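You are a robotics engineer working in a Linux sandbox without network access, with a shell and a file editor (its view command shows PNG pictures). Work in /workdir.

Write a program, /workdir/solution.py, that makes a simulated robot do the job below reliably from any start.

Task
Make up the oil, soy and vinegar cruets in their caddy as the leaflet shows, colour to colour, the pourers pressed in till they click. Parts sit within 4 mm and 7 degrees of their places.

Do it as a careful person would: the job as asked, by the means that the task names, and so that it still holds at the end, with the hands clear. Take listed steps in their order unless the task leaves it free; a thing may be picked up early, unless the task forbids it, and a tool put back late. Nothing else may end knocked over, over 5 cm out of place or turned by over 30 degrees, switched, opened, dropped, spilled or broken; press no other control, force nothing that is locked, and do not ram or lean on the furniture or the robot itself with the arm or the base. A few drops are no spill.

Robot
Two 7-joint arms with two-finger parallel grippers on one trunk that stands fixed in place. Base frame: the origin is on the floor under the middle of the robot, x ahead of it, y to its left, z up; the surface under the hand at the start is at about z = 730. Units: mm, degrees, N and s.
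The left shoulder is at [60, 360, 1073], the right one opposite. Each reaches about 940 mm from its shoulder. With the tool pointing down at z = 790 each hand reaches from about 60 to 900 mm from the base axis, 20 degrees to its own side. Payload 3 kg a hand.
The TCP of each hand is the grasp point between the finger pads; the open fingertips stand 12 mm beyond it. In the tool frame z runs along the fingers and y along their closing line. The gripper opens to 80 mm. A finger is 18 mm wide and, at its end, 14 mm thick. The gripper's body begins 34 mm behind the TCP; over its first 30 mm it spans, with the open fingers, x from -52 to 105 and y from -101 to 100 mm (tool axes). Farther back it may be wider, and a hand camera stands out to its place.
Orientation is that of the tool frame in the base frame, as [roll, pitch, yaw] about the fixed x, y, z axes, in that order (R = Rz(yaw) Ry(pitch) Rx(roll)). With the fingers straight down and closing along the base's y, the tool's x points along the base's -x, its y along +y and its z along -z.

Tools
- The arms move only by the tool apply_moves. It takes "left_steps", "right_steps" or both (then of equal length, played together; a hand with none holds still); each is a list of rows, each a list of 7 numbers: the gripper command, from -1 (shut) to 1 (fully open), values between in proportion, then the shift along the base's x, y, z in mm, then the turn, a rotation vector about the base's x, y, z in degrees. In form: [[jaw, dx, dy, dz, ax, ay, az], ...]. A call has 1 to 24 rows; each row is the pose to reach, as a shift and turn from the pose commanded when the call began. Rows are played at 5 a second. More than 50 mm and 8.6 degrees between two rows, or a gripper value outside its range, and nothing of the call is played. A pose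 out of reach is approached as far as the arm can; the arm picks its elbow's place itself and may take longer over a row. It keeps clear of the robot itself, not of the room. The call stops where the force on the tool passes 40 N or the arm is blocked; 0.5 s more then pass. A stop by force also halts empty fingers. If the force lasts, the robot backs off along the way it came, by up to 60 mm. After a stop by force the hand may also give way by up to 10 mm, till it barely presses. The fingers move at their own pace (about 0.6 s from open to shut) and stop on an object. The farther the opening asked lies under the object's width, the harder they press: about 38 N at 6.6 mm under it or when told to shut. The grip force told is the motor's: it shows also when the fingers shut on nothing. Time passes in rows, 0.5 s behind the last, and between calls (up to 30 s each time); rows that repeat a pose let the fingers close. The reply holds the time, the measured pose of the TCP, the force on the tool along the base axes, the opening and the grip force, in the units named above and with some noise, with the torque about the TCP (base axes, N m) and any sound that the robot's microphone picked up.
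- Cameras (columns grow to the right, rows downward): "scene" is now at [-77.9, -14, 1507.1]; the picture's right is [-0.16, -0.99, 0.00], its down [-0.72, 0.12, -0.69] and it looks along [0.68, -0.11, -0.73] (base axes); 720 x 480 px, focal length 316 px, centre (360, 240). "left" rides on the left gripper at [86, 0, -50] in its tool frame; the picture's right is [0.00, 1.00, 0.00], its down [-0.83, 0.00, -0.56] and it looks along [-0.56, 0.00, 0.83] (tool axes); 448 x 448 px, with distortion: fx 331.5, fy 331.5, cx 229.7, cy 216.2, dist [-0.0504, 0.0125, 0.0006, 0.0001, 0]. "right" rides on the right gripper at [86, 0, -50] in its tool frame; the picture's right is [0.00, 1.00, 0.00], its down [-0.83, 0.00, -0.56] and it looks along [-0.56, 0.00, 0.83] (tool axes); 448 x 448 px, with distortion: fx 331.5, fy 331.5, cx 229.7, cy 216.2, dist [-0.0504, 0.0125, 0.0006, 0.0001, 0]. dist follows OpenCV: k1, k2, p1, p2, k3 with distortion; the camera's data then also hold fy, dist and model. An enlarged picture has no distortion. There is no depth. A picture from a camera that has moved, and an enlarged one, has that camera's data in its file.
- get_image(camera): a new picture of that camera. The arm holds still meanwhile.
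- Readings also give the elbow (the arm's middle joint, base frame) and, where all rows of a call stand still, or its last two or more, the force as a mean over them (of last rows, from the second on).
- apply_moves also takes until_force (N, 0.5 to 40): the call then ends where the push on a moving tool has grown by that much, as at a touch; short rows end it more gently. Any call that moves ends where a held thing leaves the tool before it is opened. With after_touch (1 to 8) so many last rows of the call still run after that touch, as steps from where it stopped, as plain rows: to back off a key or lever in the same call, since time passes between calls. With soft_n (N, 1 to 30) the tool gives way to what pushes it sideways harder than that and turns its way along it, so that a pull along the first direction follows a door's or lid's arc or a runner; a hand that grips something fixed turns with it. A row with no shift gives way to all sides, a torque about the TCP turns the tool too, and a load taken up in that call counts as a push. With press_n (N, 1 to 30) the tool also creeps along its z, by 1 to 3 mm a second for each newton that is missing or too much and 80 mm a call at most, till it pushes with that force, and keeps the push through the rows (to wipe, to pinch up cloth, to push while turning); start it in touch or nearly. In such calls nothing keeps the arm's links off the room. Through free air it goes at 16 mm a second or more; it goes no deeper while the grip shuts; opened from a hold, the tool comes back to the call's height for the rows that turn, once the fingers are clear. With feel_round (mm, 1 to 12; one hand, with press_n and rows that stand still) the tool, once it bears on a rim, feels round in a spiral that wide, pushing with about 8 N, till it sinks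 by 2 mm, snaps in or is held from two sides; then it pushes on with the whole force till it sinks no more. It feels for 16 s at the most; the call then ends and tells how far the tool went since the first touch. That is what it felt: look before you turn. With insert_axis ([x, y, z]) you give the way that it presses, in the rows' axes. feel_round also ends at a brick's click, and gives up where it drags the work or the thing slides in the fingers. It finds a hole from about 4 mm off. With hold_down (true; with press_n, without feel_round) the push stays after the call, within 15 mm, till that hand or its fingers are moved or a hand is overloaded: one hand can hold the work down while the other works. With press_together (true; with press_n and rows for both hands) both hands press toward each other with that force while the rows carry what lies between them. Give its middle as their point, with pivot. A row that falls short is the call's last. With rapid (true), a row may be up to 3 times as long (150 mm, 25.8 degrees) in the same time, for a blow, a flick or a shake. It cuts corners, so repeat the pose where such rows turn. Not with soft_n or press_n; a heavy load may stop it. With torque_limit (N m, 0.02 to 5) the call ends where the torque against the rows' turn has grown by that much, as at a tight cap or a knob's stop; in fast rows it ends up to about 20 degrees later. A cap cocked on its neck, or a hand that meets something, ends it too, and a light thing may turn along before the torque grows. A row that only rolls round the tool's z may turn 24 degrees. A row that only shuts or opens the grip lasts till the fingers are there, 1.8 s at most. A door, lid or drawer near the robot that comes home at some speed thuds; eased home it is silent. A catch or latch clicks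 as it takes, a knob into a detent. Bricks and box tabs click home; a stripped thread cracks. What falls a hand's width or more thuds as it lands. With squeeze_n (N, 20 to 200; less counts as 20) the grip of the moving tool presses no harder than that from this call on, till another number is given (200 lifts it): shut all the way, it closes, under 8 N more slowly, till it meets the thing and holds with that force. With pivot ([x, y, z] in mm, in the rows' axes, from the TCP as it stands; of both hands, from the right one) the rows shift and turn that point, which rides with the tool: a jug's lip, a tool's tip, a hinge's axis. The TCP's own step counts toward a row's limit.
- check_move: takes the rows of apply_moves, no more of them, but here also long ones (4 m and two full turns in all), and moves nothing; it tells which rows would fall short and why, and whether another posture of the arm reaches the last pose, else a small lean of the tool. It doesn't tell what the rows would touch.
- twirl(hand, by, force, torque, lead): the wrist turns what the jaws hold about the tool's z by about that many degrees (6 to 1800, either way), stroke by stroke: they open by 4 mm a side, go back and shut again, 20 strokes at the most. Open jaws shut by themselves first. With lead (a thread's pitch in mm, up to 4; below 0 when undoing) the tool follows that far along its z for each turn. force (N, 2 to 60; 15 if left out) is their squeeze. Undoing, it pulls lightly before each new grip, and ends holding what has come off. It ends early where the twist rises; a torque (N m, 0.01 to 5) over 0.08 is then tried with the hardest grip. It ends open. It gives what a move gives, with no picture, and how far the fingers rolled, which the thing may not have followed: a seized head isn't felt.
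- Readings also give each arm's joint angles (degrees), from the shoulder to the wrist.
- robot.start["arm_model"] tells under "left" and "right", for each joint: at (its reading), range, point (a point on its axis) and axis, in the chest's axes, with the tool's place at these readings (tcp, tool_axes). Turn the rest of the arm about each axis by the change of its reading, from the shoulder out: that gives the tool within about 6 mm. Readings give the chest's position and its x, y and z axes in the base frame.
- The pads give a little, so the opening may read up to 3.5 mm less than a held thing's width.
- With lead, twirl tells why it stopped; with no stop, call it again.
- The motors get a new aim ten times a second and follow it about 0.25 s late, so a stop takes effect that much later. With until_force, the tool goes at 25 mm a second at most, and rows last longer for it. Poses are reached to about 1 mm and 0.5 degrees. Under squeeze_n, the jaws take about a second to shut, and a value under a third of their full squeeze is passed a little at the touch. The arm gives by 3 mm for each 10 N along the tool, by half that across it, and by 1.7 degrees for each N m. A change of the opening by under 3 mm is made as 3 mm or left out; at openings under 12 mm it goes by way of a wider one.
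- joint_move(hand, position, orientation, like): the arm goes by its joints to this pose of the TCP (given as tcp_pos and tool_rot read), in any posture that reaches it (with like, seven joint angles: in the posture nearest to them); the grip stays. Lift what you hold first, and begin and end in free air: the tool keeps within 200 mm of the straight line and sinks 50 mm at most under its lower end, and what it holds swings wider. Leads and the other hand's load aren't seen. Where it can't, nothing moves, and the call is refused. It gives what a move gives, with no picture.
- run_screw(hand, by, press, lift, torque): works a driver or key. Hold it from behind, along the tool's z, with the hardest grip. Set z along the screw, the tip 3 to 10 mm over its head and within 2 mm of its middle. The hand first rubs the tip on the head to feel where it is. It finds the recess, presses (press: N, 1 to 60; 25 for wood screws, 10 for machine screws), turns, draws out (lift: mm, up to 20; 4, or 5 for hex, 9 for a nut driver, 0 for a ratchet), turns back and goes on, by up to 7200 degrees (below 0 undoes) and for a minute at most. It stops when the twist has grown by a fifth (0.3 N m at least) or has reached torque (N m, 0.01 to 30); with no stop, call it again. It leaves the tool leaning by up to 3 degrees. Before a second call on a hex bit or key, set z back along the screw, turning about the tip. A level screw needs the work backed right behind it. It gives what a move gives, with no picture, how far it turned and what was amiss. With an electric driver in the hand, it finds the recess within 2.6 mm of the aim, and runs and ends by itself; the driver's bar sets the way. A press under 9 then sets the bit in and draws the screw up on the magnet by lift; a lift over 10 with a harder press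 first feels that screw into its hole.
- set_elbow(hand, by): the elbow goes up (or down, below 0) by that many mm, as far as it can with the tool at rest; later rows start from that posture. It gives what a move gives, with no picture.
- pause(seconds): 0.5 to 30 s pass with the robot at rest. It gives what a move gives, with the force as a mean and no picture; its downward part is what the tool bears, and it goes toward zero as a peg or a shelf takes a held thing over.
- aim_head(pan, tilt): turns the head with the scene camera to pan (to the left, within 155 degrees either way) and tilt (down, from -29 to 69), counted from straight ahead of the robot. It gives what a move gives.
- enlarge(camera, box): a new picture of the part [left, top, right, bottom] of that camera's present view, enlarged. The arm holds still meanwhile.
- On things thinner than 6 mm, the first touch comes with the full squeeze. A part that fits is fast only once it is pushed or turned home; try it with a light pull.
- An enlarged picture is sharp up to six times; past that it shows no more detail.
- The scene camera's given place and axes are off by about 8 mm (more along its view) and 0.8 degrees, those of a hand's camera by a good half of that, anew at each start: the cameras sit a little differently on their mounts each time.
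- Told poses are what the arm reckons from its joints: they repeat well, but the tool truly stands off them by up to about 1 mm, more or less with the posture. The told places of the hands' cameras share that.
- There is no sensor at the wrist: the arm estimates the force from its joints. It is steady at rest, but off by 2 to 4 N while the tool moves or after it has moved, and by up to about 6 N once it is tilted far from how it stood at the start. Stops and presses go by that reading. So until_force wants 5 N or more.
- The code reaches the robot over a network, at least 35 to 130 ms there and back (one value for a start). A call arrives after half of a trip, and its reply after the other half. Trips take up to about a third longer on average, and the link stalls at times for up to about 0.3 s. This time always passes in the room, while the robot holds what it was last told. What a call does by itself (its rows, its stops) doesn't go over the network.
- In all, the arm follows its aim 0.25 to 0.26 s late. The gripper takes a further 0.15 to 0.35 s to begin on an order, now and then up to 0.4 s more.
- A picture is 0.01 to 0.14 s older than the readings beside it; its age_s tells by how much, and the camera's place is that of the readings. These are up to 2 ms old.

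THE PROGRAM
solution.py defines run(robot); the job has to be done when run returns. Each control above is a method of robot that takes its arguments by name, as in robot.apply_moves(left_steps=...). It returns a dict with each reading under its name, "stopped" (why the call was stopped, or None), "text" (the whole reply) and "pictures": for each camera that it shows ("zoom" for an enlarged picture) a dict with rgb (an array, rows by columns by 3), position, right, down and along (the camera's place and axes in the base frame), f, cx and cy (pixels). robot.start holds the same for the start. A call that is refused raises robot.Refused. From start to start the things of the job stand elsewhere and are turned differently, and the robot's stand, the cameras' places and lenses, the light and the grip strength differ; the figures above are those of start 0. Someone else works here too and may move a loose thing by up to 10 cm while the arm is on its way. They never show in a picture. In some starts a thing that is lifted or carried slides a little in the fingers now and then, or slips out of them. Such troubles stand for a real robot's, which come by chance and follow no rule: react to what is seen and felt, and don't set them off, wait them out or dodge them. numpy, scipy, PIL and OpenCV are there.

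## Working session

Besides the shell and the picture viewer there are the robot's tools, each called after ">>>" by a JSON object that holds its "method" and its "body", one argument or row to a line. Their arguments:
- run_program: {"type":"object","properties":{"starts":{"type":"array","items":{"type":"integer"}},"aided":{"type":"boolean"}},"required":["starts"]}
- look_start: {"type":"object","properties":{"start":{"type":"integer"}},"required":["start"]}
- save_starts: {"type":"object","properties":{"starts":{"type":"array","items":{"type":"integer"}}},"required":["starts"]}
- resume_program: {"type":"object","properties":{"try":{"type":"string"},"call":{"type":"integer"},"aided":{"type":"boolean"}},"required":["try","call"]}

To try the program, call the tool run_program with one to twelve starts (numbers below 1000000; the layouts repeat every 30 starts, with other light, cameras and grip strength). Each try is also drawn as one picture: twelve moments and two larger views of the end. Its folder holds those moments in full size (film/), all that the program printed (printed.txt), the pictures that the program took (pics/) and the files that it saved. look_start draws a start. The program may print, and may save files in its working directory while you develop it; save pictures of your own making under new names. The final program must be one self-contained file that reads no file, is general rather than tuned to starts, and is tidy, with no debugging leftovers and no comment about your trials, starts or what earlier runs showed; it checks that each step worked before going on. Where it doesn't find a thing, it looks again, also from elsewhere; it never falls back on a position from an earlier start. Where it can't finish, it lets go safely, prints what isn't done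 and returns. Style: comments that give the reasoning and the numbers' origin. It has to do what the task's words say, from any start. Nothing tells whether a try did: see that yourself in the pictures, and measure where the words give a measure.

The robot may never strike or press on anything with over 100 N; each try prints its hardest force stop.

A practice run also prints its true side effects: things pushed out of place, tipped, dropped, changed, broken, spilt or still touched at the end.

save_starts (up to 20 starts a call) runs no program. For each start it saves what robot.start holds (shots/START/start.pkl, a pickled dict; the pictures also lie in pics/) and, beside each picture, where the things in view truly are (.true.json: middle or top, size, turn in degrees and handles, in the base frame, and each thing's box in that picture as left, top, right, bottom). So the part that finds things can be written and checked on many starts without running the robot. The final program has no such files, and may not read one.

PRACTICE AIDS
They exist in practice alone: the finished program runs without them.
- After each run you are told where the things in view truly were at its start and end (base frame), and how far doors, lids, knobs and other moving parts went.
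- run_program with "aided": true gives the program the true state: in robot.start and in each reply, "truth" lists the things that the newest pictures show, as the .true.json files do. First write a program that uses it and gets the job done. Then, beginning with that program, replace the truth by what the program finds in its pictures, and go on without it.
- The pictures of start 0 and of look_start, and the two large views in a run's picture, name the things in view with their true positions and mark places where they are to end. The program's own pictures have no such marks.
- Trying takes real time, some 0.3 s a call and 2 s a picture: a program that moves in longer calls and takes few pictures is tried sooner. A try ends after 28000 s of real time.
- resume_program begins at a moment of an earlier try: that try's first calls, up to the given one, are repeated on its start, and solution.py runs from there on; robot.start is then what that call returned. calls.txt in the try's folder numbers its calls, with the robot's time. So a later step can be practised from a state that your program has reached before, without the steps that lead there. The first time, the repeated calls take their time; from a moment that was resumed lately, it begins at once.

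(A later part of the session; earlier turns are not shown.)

>>> {"method": "run_program", "body": {
  "starts": [150,152,156,158,159,161,162,164,170,172,178,179]
}}

```text
start 150: the program ran to its end; ended at 964 s after 541 calls; force stops 0; side effects: none; picture: runs/031_start150/film.png
truly, at the start (base frame, mm): oil cruet middle [680.0, 246.0, 812.0], turned 144.0 degrees; drip ring middle [632.0, -342.0, 748.0], turned -77.0 degrees; dust cap middle [866.0, -41.0, 745.0], turned 12.0 degrees; soy cruet middle [708.0, 112.0, 812.0], turned -147.0 degrees; drip ring middle [574.0, -563.0, 736.0], turned -165.0 degrees; dust cap middle [800.0, -431.0, 757.0], turned 66.0 degrees; vinegar cruet middle [511.0, -111.0, 812.0], turned 104.0 degrees; drip ring middle [505.0, -373.0, 748.0], turned 159.0 degrees; dust cap middle [737.0, -433.0, 757.0], turned -75.0 degrees; pourer middle [770.0, -253.0, 758.0], turned -165.0 degrees; pourer middle [759.0, -385.0, 758.0], turned 152.0 degrees; pourer middle [671.0, -505.0, 758.0], turned 6.0 degrees; bottle caddy middle [653.0, -120.0, 762.0], turned -90.0 degrees; long bamboo board middle [673.0, -120.0, 745.0], turned -90.0 degrees
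truly, at the end (base frame, mm): oil cruet middle [654.0, -31.0, 826.0], turned 129.0 degrees; drip ring middle [653.0, -32.0, 882.0], turned -43.0 degrees; dust cap middle [654.0, -31.0, 933.0], turned 116.0 degrees; soy cruet middle [653.0, -119.0, 826.0], turned -161.0 degrees; drip ring middle [653.0, -120.0, 882.0], turned -137.0 degrees; dust cap middle [653.0, -207.0, 933.0], turned 69.0 degrees; vinegar cruet middle [653.0, -207.0, 826.0], turned 89.0 degrees; drip ring middle [653.0, -208.0, 882.0], turned 179.0 degrees; dust cap middle [653.0, -119.0, 933.0], turned -59.0 degrees; pourer middle [654.0, -31.0, 911.0], turned -46.0 degrees; pourer middle [653.0, -119.0, 911.0], turned -92.0 degrees; pourer middle [653.0, -207.0, 911.0], turned 102.0 degrees
truly, parts that move: door lever turns from 0 (shut) to 40 (open) degrees: -0 at the start, -0 to -0 on the way, -0 at the end

start 152: the program ran to its end; ended at 1018 s after 582 calls; force stops 0; side effects: none; picture: runs/031_start152/film.png
truly, at the start (base frame, mm): oil cruet middle [752.0, 194.0, 812.0], turned 92.0 degrees; drip ring middle [557.0, -132.0, 748.0], turned -148.0 degrees; dust cap middle [734.0, -174.0, 757.0], turned -153.0 degrees; soy cruet middle [664.0, 229.0, 812.0], turned 97.0 degrees; drip ring middle [579.0, -462.0, 748.0], turned 145.0 degrees; dust cap middle [821.0, -448.0, 757.0], turned -32.0 degrees; vinegar cruet middle [565.0, 115.0, 812.0], turned -178.0 degrees; drip ring middle [494.0, -373.0, 744.0], turned -135.0 degrees; dust cap middle [772.0, -498.0, 757.0], turned -176.0 degrees; pourer middle [883.0, -210.0, 751.0], turned -164.0 degrees; pourer middle [674.0, -441.0, 758.0], turned 93.0 degrees; pourer middle [712.0, -512.0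, 758.0], turned 34.0 degrees; bottle caddy middle [653.0, -120.0, 762.0], turned -90.0 degrees; long bamboo board middle [673.0, -120.0, 745.0], turned -90.0 degrees
truly, at the end (base frame, mm): oil cruet middle [653.0, -32.0, 826.0], turned 76.0 degrees; drip ring middle [653.0, -32.0, 882.0], turned -134.0 degrees; dust cap middle [653.0, -32.0, 933.0], turned -61.0 degrees; soy cruet middle [653.0, -119.0, 826.0], turned 67.0 degrees; drip ring middle [652.0, -120.0, 882.0], turned -180.0 degrees; dust cap middle [653.0, -119.0, 933.0], turned -15.0 degrees; vinegar cruet middle [654.0, -208.0, 826.0], turned 152.0 degrees; drip ring middle [654.0, -208.0, 882.0], turned -140.0 degrees; dust cap middle [654.0, -207.0, 933.0], turned -178.0 degrees; pourer middle [653.0, -32.0, 911.0], turned -23.0 degrees; pourer middle [653.0, -119.0, 911.0], turned 107.0 degrees; pourer middle [654.0, -208.0, 911.0], turned 94.0 degrees
truly, parts that move: door lever turns from 0 (shut) to 40 (open) degrees: -0 at the start, -0 to -0 on the way, -0 at the end
Setback: there is no free way for the left hand

start 156: the program ran to its end; ended at 1114 s after 600 calls; force stops 0; side effects: none; picture: runs/031_start156/film.png
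truly, at the start (base frame, mm): oil cruet middle [852.0, 276.0, 812.0], turned 21.0 degrees; drip ring middle [584.0, -238.0, 748.0], turned 71.0 degrees; dust cap middle [800.0, -260.0, 757.0], turned -113.0 degrees; soy cruet middle [778.0, 418.0, 756.0], turned 2.0 degrees; drip ring middle [575.0, -348.0, 748.0], turned -66.0 degrees; dust cap middle [722.0, -360.0, 757.0], turned -66.0 degrees; vinegar cruet middle [603.0, 75.0, 812.0], turned 134.0 degrees; drip ring middle [603.0, -418.0, 748.0], turned 36.0 degrees; dust cap middle [770.0, -424.0, 757.0], turned 104.0 degrees; pourer middle [808.0, -88.0, 758.0], turned 146.0 degrees; pourer middle [821.0, -533.0, 747.0], turned 139.0 degrees; pourer middle [717.0, -576.0, 747.0], turned 90.0 degrees; bottle caddy middle [703.0, -70.0, 762.0], turned -90.0 degrees; long bamboo board middle [723.0, -70.0, 745.0], turned -90.0 degrees
truly, at the end (base frame, mm): oil cruet middle [704.0, 19.0, 826.0], turned -8.0 degrees; drip ring middle [704.0, 19.0, 882.0], turned 73.0 degrees; dust cap middle [704.0, 19.0, 933.0], turned 88.0 degrees; soy cruet middle [703.0, -69.0, 826.0], turned 1.0 degrees; drip ring middle [704.0, -69.0, 882.0], turned -27.0 degrees; dust cap middle [703.0, -68.0, 933.0], turned -82.0 degrees; vinegar cruet middle [703.0, -157.0, 826.0], turned 104.0 degrees; drip ring middle [704.0, -156.0, 882.0], turned 52.0 degrees; dust cap middle [703.0, -156.0, 933.0], turned 136.0 degrees; pourer middle [704.0, 19.0, 911.0], turned 137.0 degrees; pourer middle [703.0, -69.0, 911.0], turned 148.0 degrees; pourer middle [703.0, -157.0, 911.0], turned -9.0 degrees; green tray middle [473.0, -835.0, 745.0], turned -90.0 degrees
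Setback: the green cruet has slipped out of the fingers
Setback: the red pourer is not under the fingers
Setback: the red pourer has slipped out of the fingers

start 158: the program ran to its end; ended at 915 s after 526 calls; force stops 0; side effects: none; picture: runs/031_start158/film.png
truly, at the start (base frame, mm): oil cruet middle [791.0, 420.0, 812.0], turned -170.0 degrees; drip ring middle [571.0, 134.0, 748.0], turned -127.0 degrees; dust cap middle [800.0, 77.0, 757.0], turned 132.0 degrees; soy cruet middle [753.0, 269.0, 812.0], turned 78.0 degrees; drip ring middle [556.0, -254.0, 748.0], turned -36.0 degrees; dust cap middle [774.0, -212.0, 757.0], turned 114.0 degrees; vinegar cruet middle [647.0, 358.0, 812.0], turned 71.0 degrees; drip ring middle [578.0, -343.0, 748.0], turned -117.0 degrees; dust cap middle [702.0, -388.0, 738.0], turned -180.0 degrees; pourer middle [834.0, -108.0, 759.0], turned -119.0 degrees; pourer middle [708.0, -149.0, 759.0], turned -67.0 degrees; pourer middle [695.0, -293.0, 759.0], turned 125.0 degrees; bottle caddy middle [703.0, 30.0, 762.0], turned -90.0 degrees; long bamboo board middle [723.0, 30.0, 745.0], turned -90.0 degrees
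truly, at the end (base frame, mm): oil cruet middle [703.0, 117.0, 826.0], turned 175.0 degrees; drip ring middle [703.0, 118.0, 882.0], turned -122.0 degrees; dust cap middle [703.0, 117.0, 933.0], turned 132.0 degrees; soy cruet middle [703.0, 30.0, 826.0], turned 47.0 degrees; drip ring middle [704.0, 31.0, 882.0], turned -45.0 degrees; dust cap middle [703.0, 31.0, 933.0], turned 132.0 degrees; vinegar cruet middle [703.0, -58.0, 826.0], turned 41.0 degrees; drip ring middle [702.0, -58.0, 882.0], turned -78.0 degrees; dust cap middle [703.0, -58.0, 933.0], turned -169.0 degrees; pourer middle [703.0, 117.0, 911.0], turned 70.0 degrees; pourer middle [703.0, 30.0, 911.0], turned -109.0 degrees; pourer middle [703.0, -58.0, 911.0], turned 116.0 degrees; green tray middle [473.0, -735.0, 745.0], turned -90.0 degrees

start 159: the program ran to its end; ended at 981 s after 541 calls; force stops 0; side effects: none; picture: runs/031_start159/film.png
truly, at the start (base frame, mm): oil cruet middle [729.0, 146.0, 812.0], turned -177.0 degrees; drip ring middle [563.0, -110.0, 748.0], turned -134.0 degrees; dust cap middle [761.0, -441.0, 757.0], turned -44.0 degrees; soy cruet middle [645.0, -21.0, 812.0], turned 114.0 degrees; drip ring middle [537.0, -659.0, 736.0], turned 90.0 degrees; dust cap middle [726.0, -519.0, 757.0], turned 142.0 degrees; vinegar cruet middle [404.0, -75.0, 756.0], turned -87.0 degrees; drip ring middle [531.0, -567.0, 748.0], turned 23.0 degrees; dust cap middle [716.0, -576.0, 757.0], turned 22.0 degrees; pourer middle [906.0, -274.0, 747.0], turned 172.0 degrees; pourer middle [657.0, -498.0, 758.0], turned 65.0 degrees; pourer middle [714.0, -701.0, 751.0], turned 133.0 degrees; bottle caddy middle [653.0, -220.0, 762.0], turned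 -90.0 degrees; long bamboo board middle [673.0, -220.0, 745.0], turned -90.0 degrees
truly, at the end (base frame, mm): oil cruet middle [653.0, -132.0, 826.0], turned 152.0 degrees; drip ring middle [652.0, -132.0, 882.0], turned -140.0 degrees; dust cap middle [653.0, -131.0, 933.0], turned -29.0 degrees; soy cruet middle [653.0, -219.0, 826.0], turned 98.0 degrees; drip ring middle [652.0, -219.0, 882.0], turned 128.0 degrees; dust cap middle [653.0, -219.0, 933.0], turned 172.0 degrees; vinegar cruet middle [653.0, -308.0, 826.0], turned -2.0 degrees; drip ring middle [653.0, -309.0, 882.0], turned 72.0 degrees; dust cap middle [654.0, -308.0, 933.0], turned -168.0 degrees; pourer middle [653.0, -132.0, 911.0], turned -131.0 degrees; pourer middle [653.0, -219.0, 911.0], turned 96.0 degrees; pourer middle [653.0, -308.0, 911.0], turned 45.0 degrees

start 161: the program ran to its end; ended at 1135 s after 651 calls; force stops 0; side effects: none; picture: runs/031_start161/film.png
truly, at the start (base frame, mm): oil cruet middle [938.0, 194.0, 755.0], turned -91.0 degrees; drip ring middle [522.0, -308.0, 748.0], turned -167.0 degrees; dust cap middle [732.0, -223.0, 757.0], turned -127.0 degrees; soy cruet middle [724.0, 274.0, 812.0], turned 62.0 degrees; drip ring middle [531.0, -374.0, 748.0], turned 110.0 degrees; dust cap middle [650.0, -329.0, 757.0], turned -17.0 degrees; vinegar cruet middle [415.0, -277.0, 756.0], turned 90.0 degrees; drip ring middle [553.0, -466.0, 748.0], turned -171.0 degrees; dust cap middle [792.0, -511.0, 757.0], turned -90.0 degrees; pourer middle [744.0, -326.0, 758.0], turned -114.0 degrees; pourer middle [728.0, -395.0, 758.0], turned -124.0 degrees; pourer middle [733.0, -499.0, 758.0], turned 26.0 degrees; bottle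 caddy middle [653.0, -120.0, 762.0], turned -90.0 degrees; long bamboo board middle [673.0, -120.0, 745.0], turned -90.0 degrees
truly, at the end (base frame, mm): oil cruet middle [653.0, -32.0, 826.0], turned 59.0 degrees; drip ring middle [652.0, -31.0, 882.0], turned -138.0 degrees; dust cap middle [653.0, -121.0, 933.0], turned -55.0 degrees; soy cruet middle [653.0, -120.0, 826.0], turned 31.0 degrees; drip ring middle [654.0, -121.0, 882.0], turned 141.0 degrees; dust cap middle [653.0, -32.0, 933.0], turned -20.0 degrees; vinegar cruet middle [653.0, -209.0, 826.0], turned -125.0 degrees; drip ring middle [654.0, -209.0, 882.0], turned -149.0 degrees; dust cap middle [654.0, -208.0, 933.0], turned -45.0 degrees; pourer middle [653.0, -32.0, 911.0], turned 97.0 degrees; pourer middle [653.0, -120.0, 911.0], turned 11.0 degrees; pourer middle [653.0, -209.0, 911.0], turned 92.0 degrees

start 162: the program ran to its end; ended at 1020 s after 554 calls; force stops 0; side effects: none; picture: runs/031_start162/film.png
truly, at the start (base frame, mm): oil cruet middle [682.0, 357.0, 812.0], turned -143.0 degrees; drip ring middle [544.0, 24.0, 748.0], turned 60.0 degrees; dust cap middle [862.0, 108.0, 738.0], turned 93.0 degrees; soy cruet middle [784.0, 279.0, 812.0], turned -19.0 degrees; drip ring middle [508.0, -238.0, 748.0], turned -165.0 degrees; dust cap middle [769.0, -287.0, 757.0], turned -76.0 degrees; vinegar cruet middle [517.0, -56.0, 812.0], turned 81.0 degrees; drip ring middle [575.0, -278.0, 748.0], turned -54.0 degrees; dust cap middle [764.0, -323.0, 757.0], turned 93.0 degrees; pourer middle [793.0, 105.0, 758.0], turned 74.0 degrees; pourer middle [758.0, -205.0, 758.0], turned 82.0 degrees; pourer middle [655.0, -316.0, 758.0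], turned 142.0 degrees; green tray middle [423.0, -735.0, 745.0], turned -90.0 degrees
truly, at the end (base frame, mm): oil cruet middle [653.0, 118.0, 826.0], turned -157.0 degrees; drip ring middle [654.0, 118.0, 882.0], turned 64.0 degrees; dust cap middle [654.0, -57.0, 933.0], turned -154.0 degrees; soy cruet middle [654.0, 31.0, 826.0], turned -49.0 degrees; drip ring middle [653.0, 30.0, 882.0], turned -180.0 degrees; dust cap middle [654.0, 119.0, 933.0], turned 29.0 degrees; vinegar cruet middle [654.0, -58.0, 826.0], turned 82.0 degrees; drip ring middle [654.0, -57.0, 882.0], turned -34.0 degrees; dust cap middle [654.0, 31.0, 933.0], turned 125.0 degrees; pourer middle [653.0, 118.0, 911.0], turned -122.0 degrees; pourer middle [654.0, 31.0, 911.0], turned 116.0 degrees; pourer middle [654.0, -58.0, 911.0], turned 80.0 degrees; green tray middle [423.0, -735.0, 745.0], turned -90.0 degrees

start 164: the program ran to its end; ended at 1024 s after 582 calls; force stops 1, the hardest at 40 N; side effects: none; picture: runs/031_start164/film.png
truly, at the start (base frame, mm): oil cruet middle [743.0, 273.0, 812.0], turned 96.0 degrees; drip ring middle [523.0, -43.0, 748.0], turned -55.0 degrees; dust cap middle [812.0, -93.0, 757.0], turned -17.0 degrees; soy cruet middle [840.0, 368.0, 812.0], turned -139.0 degrees; drip ring middle [548.0, -272.0, 748.0], turned 115.0 degrees; dust cap middle [704.0, -441.0, 738.0], turned 0.0 degrees; vinegar cruet middle [505.0, 131.0, 812.0], turned -26.0 degrees; drip ring middle [518.0, -356.0, 748.0], turned 114.0 degrees; dust cap middle [810.0, -437.0, 745.0], turned 179.0 degrees; pourer middle [770.0, -122.0, 759.0], turned -26.0 degrees; pourer middle [705.0, -329.0, 759.0], turned -92.0 degrees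; pourer middle [790.0, -354.0, 758.0], turned -88.0 degrees; bottle caddy middle [653.0, -20.0, 762.0], turned -90.0 degrees; long bamboo board middle [673.0, -20.0, 745.0], turned -90.0 degrees
truly, at the end (base frame, mm): oil cruet middle [653.0, 68.0, 826.0], turned 67.0 degrees; drip ring middle [652.0, 69.0, 882.0], turned -51.0 degrees; dust cap middle [653.0, 69.0, 933.0], turned -92.0 degrees; soy cruet middle [654.0, -19.0, 826.0], turned -169.0 degrees; drip ring middle [653.0, -19.0, 882.0], turned 75.0 degrees; dust cap middle [654.0, -109.0, 933.0], turned 67.0 degrees; vinegar cruet middle [654.0, -108.0, 826.0], turned -41.0 degrees; drip ring middle [654.0, -108.0, 882.0], turned 53.0 degrees; dust cap middle [654.0, -19.0, 933.0], turned -150.0 degrees; pourer middle [653.0, 68.0, 911.0], turned -71.0 degrees; pourer middle [654.0, -19.0, 911.0], turned -62.0 degrees; pourer middle [654.0, -108.0, 911.0], turned 65.0 degrees; green tray middle [423.0, -785.0, 745.0], turned -90.0 degrees

start 170: the program ran to its end; ended at 1072 s after 566 calls; force stops 0; side effects: none; picture: runs/031_start170/film.png
truly, at the start (base frame, mm): oil cruet middle [728.0, 528.0, 756.0], turned 178.0 degrees; drip ring middle [527.0, 124.0, 748.0], turned 23.0 degrees; dust cap middle [741.0, 134.0, 757.0], turned -154.0 degrees; soy cruet middle [788.0, 298.0, 812.0], turned -67.0 degrees; drip ring middle [496.0, -283.0, 745.0], turned 31.0 degrees; dust cap middle [816.0, -358.0, 757.0], turned -20.0 degrees; vinegar cruet middle [636.0, 328.0, 812.0], turned -15.0 degrees; drip ring middle [589.0, -259.0, 748.0], turned 91.0 degrees; dust cap middle [703.0, -297.0, 757.0], turned 169.0 degrees; pourer middle [745.0, 65.0, 758.0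], turned 65.0 degrees; pourer middle [757.0, -213.0, 758.0], turned 54.0 degrees; pourer middle [737.0, -357.0, 758.0], turned -125.0 degrees; bottle caddy middle [653.0, 30.0, 762.0], turned -90.0 degrees; long bamboo board middle [673.0, 30.0, 745.0], turned -90.0 degrees
truly, at the end (base frame, mm): oil cruet middle [654.0, 118.0, 826.0], turned -114.0 degrees; drip ring middle [653.0, 118.0, 882.0], turned 47.0 degrees; dust cap middle [654.0, 119.0, 933.0], turned 116.0 degrees; soy cruet middle [654.0, 31.0, 826.0], turned -97.0 degrees; drip ring middle [653.0, 31.0, 882.0], turned 175.0 degrees; dust cap middle [654.0, -57.0, 933.0], turned 9.0 degrees; vinegar cruet middle [654.0, -57.0, 826.0], turned -45.0 degrees; drip ring middle [653.0, -58.0, 882.0], turned 105.0 degrees; dust cap middle [654.0, 31.0, 933.0], turned 139.0 degrees; pourer middle [654.0, 118.0, 911.0], turned 113.0 degrees; pourer middle [654.0, 31.0, 911.0], turned 110.0 degrees; pourer middle [654.0, -57.0, 911.0], turned -79.0 degrees; green tray middle [423.0, -735.0, 745.0], turned -90.0 degrees
Setback: the fingers met something on their way down to the green ring
Setback: the fingers met something on their way down to the green pourer

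start 172: the program ran to its end; ended at 965 s after 563 calls; force stops 0; side effects: none; picture: runs/031_start172/film.png
truly, at the start (base frame, mm): oil cruet middle [687.0, 188.0, 812.0], turned 73.0 degrees; drip ring middle [520.0, -98.0, 748.0], turned -31.0 degrees; dust cap middle [751.0, -52.0, 757.0], turned 96.0 degrees; soy cruet middle [823.0, 128.0, 812.0], turned -98.0 degrees; drip ring middle [588.0, -390.0, 748.0], turned -90.0 degrees; dust cap middle [643.0, -369.0, 757.0], turned 78.0 degrees; vinegar cruet middle [556.0, 152.0, 812.0], turned 91.0 degrees; drip ring middle [514.0, -518.0, 746.0], turned -60.0 degrees; dust cap middle [765.0, -545.0, 738.0], turned 4.0 degrees; pourer middle [735.0, -161.0, 758.0], turned 121.0 degrees; pourer middle [737.0, -382.0, 758.0], turned 175.0 degrees; pourer middle [705.0, -507.0, 758.0], turned 166.0 degrees; bottle caddy middle [653.0, -120.0, 762.0], turned -90.0 degrees; long bamboo board middle [673.0, -120.0, 745.0], turned -90.0 degrees
truly, at the end (base frame, mm): oil cruet middle [654.0, -32.0, 826.0], turned 58.0 degrees; drip ring middle [655.0, -31.0, 882.0], turned -13.0 degrees; dust cap middle [655.0, -31.0, 933.0], turned 96.0 degrees; soy cruet middle [654.0, -120.0, 826.0], turned -127.0 degrees; drip ring middle [655.0, -120.0, 882.0], turned -74.0 degrees; dust cap middle [655.0, -120.0, 933.0], turned 92.0 degrees; vinegar cruet middle [654.0, -208.0, 826.0], turned 60.0 degrees; drip ring middle [654.0, -208.0, 882.0], turned -172.0 degrees; dust cap middle [655.0, -208.0, 933.0], turned 137.0 degrees; pourer middle [654.0, -32.0, 911.0], turned 53.0 degrees; pourer middle [654.0, -120.0, 911.0], turned 51.0 degrees; pourer middle [654.0, -208.0, 911.0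], turned 49.0 degrees
truly, parts that move: door lever turns from 0 (shut) to 40 (open) degrees: -0 at the start, -0 to -0 on the way, -0 at the end

start 178: the program ran to its end; ended at 1131 s after 617 calls; force stops 1, the hardest at 40 N; side effects: none; picture: runs/031_start178/film.png
truly, at the start (base frame, mm): oil cruet middle [684.0, 286.0, 755.0], turned 178.0 degrees; drip ring middle [621.0, -419.0, 748.0], turned -92.0 degrees; dust cap middle [770.0, -243.0, 757.0], turned -41.0 degrees; soy cruet middle [668.0, 86.0, 812.0], turned 160.0 degrees; drip ring middle [541.0, -501.0, 748.0], turned 153.0 degrees; dust cap middle [697.0, -637.0, 738.0], turned 180.0 degrees; vinegar cruet middle [547.0, -184.0, 812.0], turned -47.0 degrees; drip ring middle [528.0, -601.0, 748.0], turned 41.0 degrees; dust cap middle [816.0, -608.0, 757.0], turned -23.0 degrees; pourer middle [838.0, -238.0, 759.0], turned -53.0 degrees; pourer middle [788.0, -555.0, 759.0], turned -104.0 degrees; pourer middle [730.0, -548.0, 759.0], turned 49.0 degrees; bottle caddy middle [653.0, -220.0, 762.0], turned -90.0 degrees; long bamboo board middle [673.0, -220.0, 745.0], turned -90.0 degrees
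truly, at the end (base frame, mm): oil cruet middle [653.0, -132.0, 826.0], turned -136.0 degrees; drip ring middle [653.0, -132.0, 882.0], turned -91.0 degrees; dust cap middle [653.0, -132.0, 933.0], turned -44.0 degrees; soy cruet middle [653.0, -220.0, 826.0], turned 145.0 degrees; drip ring middle [652.0, -219.0, 882.0], turned 174.0 degrees; dust cap middle [654.0, -308.0, 933.0], turned 34.0 degrees; vinegar cruet middle [654.0, -308.0, 826.0], turned -63.0 degrees; drip ring middle [654.0, -308.0, 882.0], turned 76.0 degrees; dust cap middle [653.0, -219.0, 933.0], turned 3.0 degrees; pourer middle [653.0, -132.0, 911.0], turned -11.0 degrees; pourer middle [653.0, -220.0, 911.0], turned 3.0 degrees; pourer middle [654.0, -308.0, 911.0], turned 100.0 degrees
Setback: the blue ring has slipped out of the fingers

start 179: the program ran to its end; ended at 1265 s after 703 calls; force stops 0; side effects: none; picture: runs/031_start179/film.png
truly, at the start (base frame, mm): oil cruet middle [750.0, 219.0, 812.0], turned 144.0 degrees; drip ring middle [514.0, -150.0, 748.0], turned 78.0 degrees; dust cap middle [763.0, 10.0, 757.0], turned 149.0 degrees; soy cruet middle [938.0, 314.0, 756.0], turned -88.0 degrees; drip ring middle [508.0, -404.0, 748.0], turned 11.0 degrees; dust cap middle [756.0, -349.0, 757.0], turned 68.0 degrees; vinegar cruet middle [527.0, 183.0, 812.0], turned 45.0 degrees; drip ring middle [519.0, -327.0, 748.0], turned -111.0 degrees; dust cap middle [654.0, -273.0, 757.0], turned -178.0 degrees; pourer middle [751.0, -227.0, 759.0], turned -142.0 degrees; pourer middle [738.0, -438.0, 747.0], turned -155.0 degrees; pourer middle [803.0, -264.0, 758.0], turned 68.0 degrees; bottle caddy middle [653.0, -20.0, 762.0], turned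 -90.0 degrees; long bamboo board middle [673.0, -20.0, 745.0], turned -90.0 degrees
truly, at the end (base frame, mm): oil cruet middle [654.0, 68.0, 826.0], turned 129.0 degrees; drip ring middle [654.0, 68.0, 882.0], turned 90.0 degrees; dust cap middle [653.0, -20.0, 933.0], turned 142.0 degrees; soy cruet middle [652.0, -20.0, 826.0], turned 14.0 degrees; drip ring middle [652.0, -19.0, 882.0], turned 43.0 degrees; dust cap middle [653.0, -107.0, 933.0], turned 98.0 degrees; vinegar cruet middle [653.0, -107.0, 826.0], turned 30.0 degrees; drip ring middle [653.0, -107.0, 882.0], turned -91.0 degrees; dust cap middle [654.0, 69.0, 933.0], turned -163.0 degrees; pourer middle [654.0, 68.0, 911.0], turned 34.0 degrees; pourer middle [652.0, -20.0, 911.0], turned 2.0 degrees; pourer middle [653.0, -107.0, 911.0], turned 131.0 degrees; green tray middle [423.0, -785.0, 745.0], turned -90.0 degrees
Setback: the green cruet has slipped out of the fingers
Setback: the green pourer has slipped out of the fingers
```

```bash
cd /workdir && md5sum solution.py dev/solution_031.py && cat dev/ends.py && python3 dev/ends.py 031 && for d in runs/031_*; do echo "== $d"; cat $d/printed.txt; done
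```

```text
2cbf92578ec66351fe0a90521944d52e  solution.py
2cbf92578ec66351fe0a90521944d52e  dev/solution_031.py
# python3 dev/ends.py 027 : crops of the last film frame of each try -> /tmp/m.png
import glob,cv2,sys,numpy as np
tiles=[]
for d in sorted(glob.glob(f'/workdir/runs/{sys.argv[1]}_*'),key=lambda d:int(d.split('start')[1])):
    im=cv2.imread(sorted(glob.glob(d+'/film/*.png'))[-1]); f=im.astype(float)+10
    blue=(np.log(f[...,0]/f[...,1])>0.3)&(np.log(f[...,0]/f[...,2])>0.5); blue[:,450:]=0; blue[:150]=0; blue[320:]=0;blue[:,:200]=0
    n,_,st,c=cv2.connectedComponentsWithStats(cv2.dilate(blue.astype(np.uint8),np.ones((15,5),np.uint8))); x,y=c[1+st[1:,4].argmax()].astype(int)
    t=cv2.resize(im[y-50:y+35,x-80:x+30],None,fx=3,fy=3,interpolation=cv2.INTER_CUBIC); cv2.putText(t,d.split('_')[-1],(4,16),0,.6,(0,255,255),2); tiles.append(t)
while len(tiles)%4: tiles.append(tiles[0]*0)
cv2.imwrite('/tmp/m.png',np.vstack([np.hstack(tiles[i:i+4]) for i in range(0,len(tiles),4)]))
== runs/031_start150
== runs/031_start152
Setback: there is no free way for the left hand
== runs/031_start156
Setback: the green cruet has slipped out of the fingers
Setback: the red pourer is not under the fingers
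Setback: the red pourer has slipped out of the fingers
== runs/031_start158
== runs/031_start159
== runs/031_start161
== runs/031_start162
== runs/031_start164
== runs/031_start170
Setback: the fingers met something on their way down to the green ring
Setback: the fingers met something on their way down to the green pourer
== runs/031_start172
== runs/031_start178
Setback: the blue ring has slipped out of the fingers
== runs/031_start179
Setback: the green cruet has slipped out of the fingers
Setback: the green pourer has slipped out of the fingers
```

View /tmp/m.png

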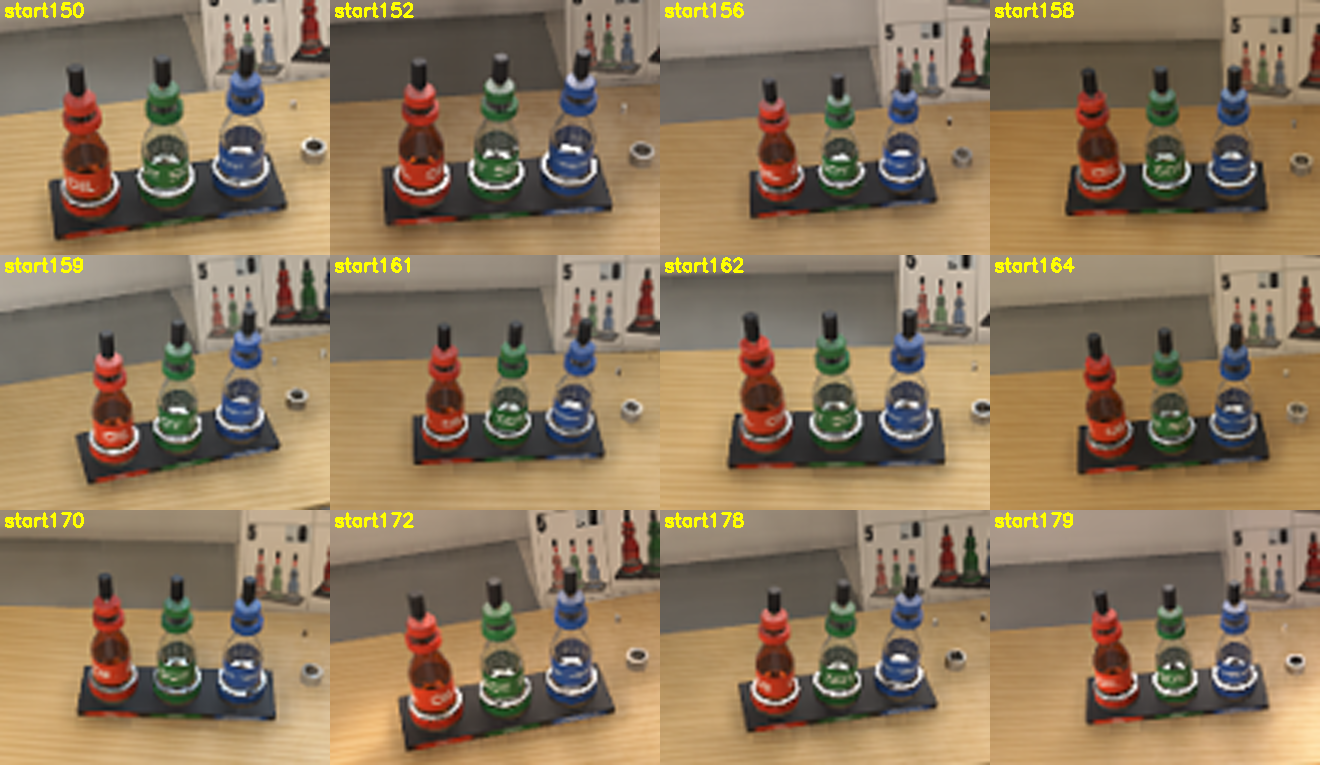

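View /workdir/runs/031_start152/film.png

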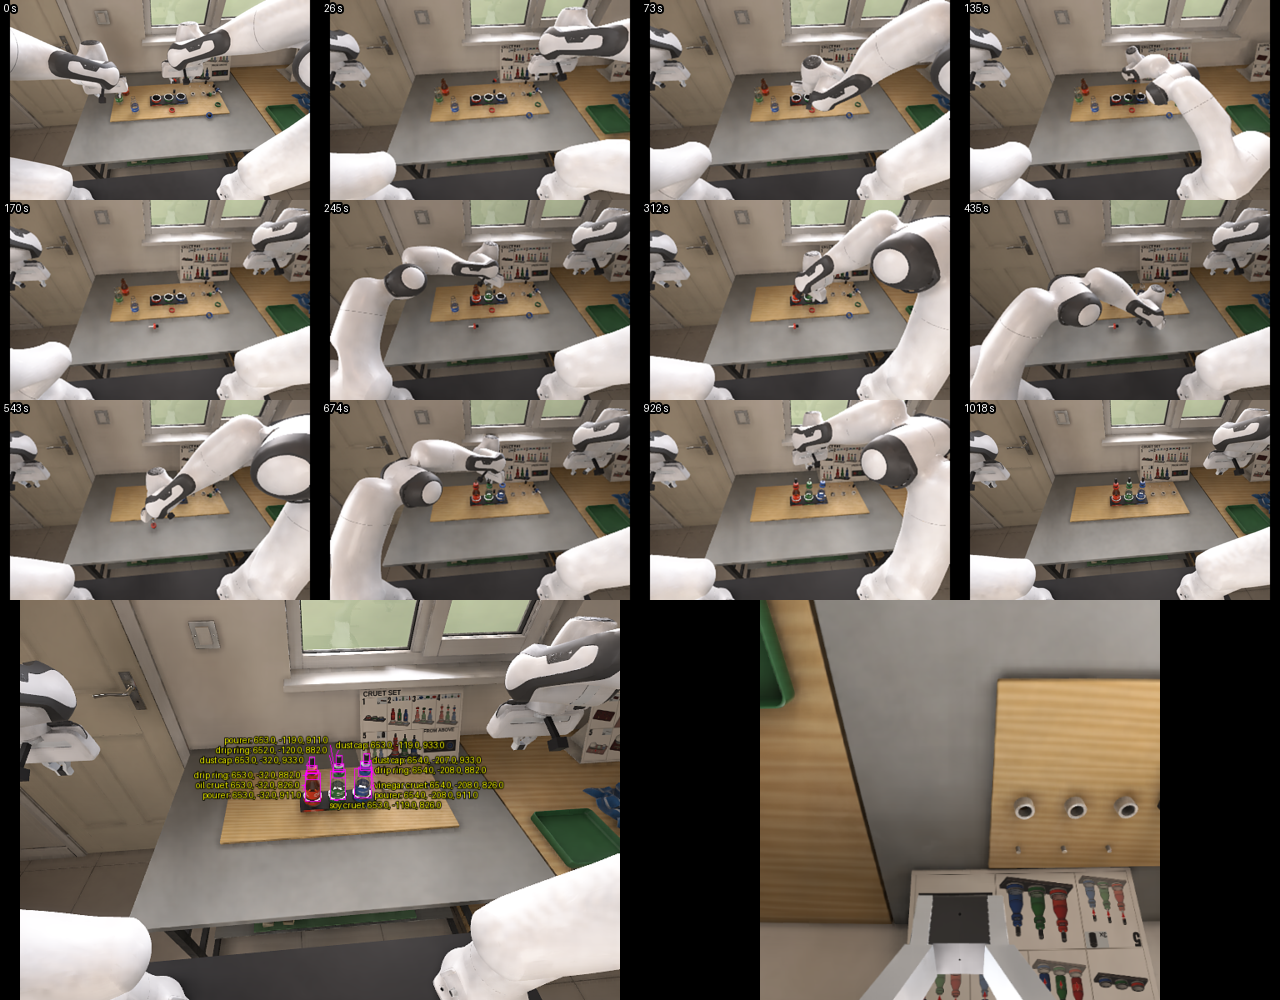

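```bash
cd /workdir && for s in 164 178; do echo "== $s"; grep -v -E "^[0-9]+ [0-9.]+ s [a-z_]+$" runs/031_start$s/calls.txt | head -8; done; echo "-- tidy checks"; cmp solution.py runs/031_start179/solution.py && echo same-as-tried; grep -n -i -E "open\(|pickle|imread|imwrite|np\.load|truth|DBG|\btrial|start [0-9]|earlier run|layout [0-9]|TODO" solution.py; grep -n "print(" solution.py; grep -n -E "^(import|from) " solution.py; sed -n 1,30p solution.py
```

```text
== 164
== 178
-- tidy checks
same-as-tried
1803:            todo = self.undone()
1804:            todo = [step for step in todo if step == next(s for s in todo if s[1] == step[1]) and tries[step] < 12]
1805:            if not todo or any(hand.held for hand in self.hands):
1807:            step = min((step for step in todo if step[0] is todo[0][0]), key=lambda step: tries[step] // 4)
1409:        print('Setback:', setback)
1818:        print(f'Not done: the {shape.name} of the {colour} set is not in its place.')
14:from collections import Counter, namedtuple
15:from functools import cache
16:from itertools import product
18:import cv2
19:import numpy as np
20:from scipy.spatial.transform import Rotation
"""Makes up the oil, soy and vinegar cruets in their caddy, as the leaflet shows: the cruets into the wells,
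the drip rings over the necks, the pourers pressed in till they click and the dust caps over the spouts,
each colour to its colour.

All parts are turned shapes, so they are found by their colours and measured by fitting their outlines to the
hand cameras' pictures; the cameras are first calibrated on the caddy's wells. Grasps and ways are chosen with a
model of the arm, the hand and the table. A part that lies is stood up on the free table and then taken from
above. Every part is looked at before it is taken, in the fingers, and again in its seat. What goes amiss is
raised as a Setback: the load is put down, and the step begins again with a new look.

Lengths are in mm, angles in degrees and forces in N; places are in the base frame unless said otherwise.
"""

from collections import Counter, namedtuple
from functools import cache
from itertools import product

import cv2
import numpy as np
from scipy.spatial.transform import Rotation

UP = np.array([0.0, 0.0, 1.0])
DOWN = np.diag([-1.0, 1.0, -1.0])    # tool axes with the fingers down and the camera facing ahead
TABLE = 730.0                        # height of the table top
FAR = 30.0                           # wider gaps than this make no difference to a plan


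def unit(v):
    return v / np.maximum(np.linalg.norm(v, axis=-1, keepdims=True), 1e-12)
```

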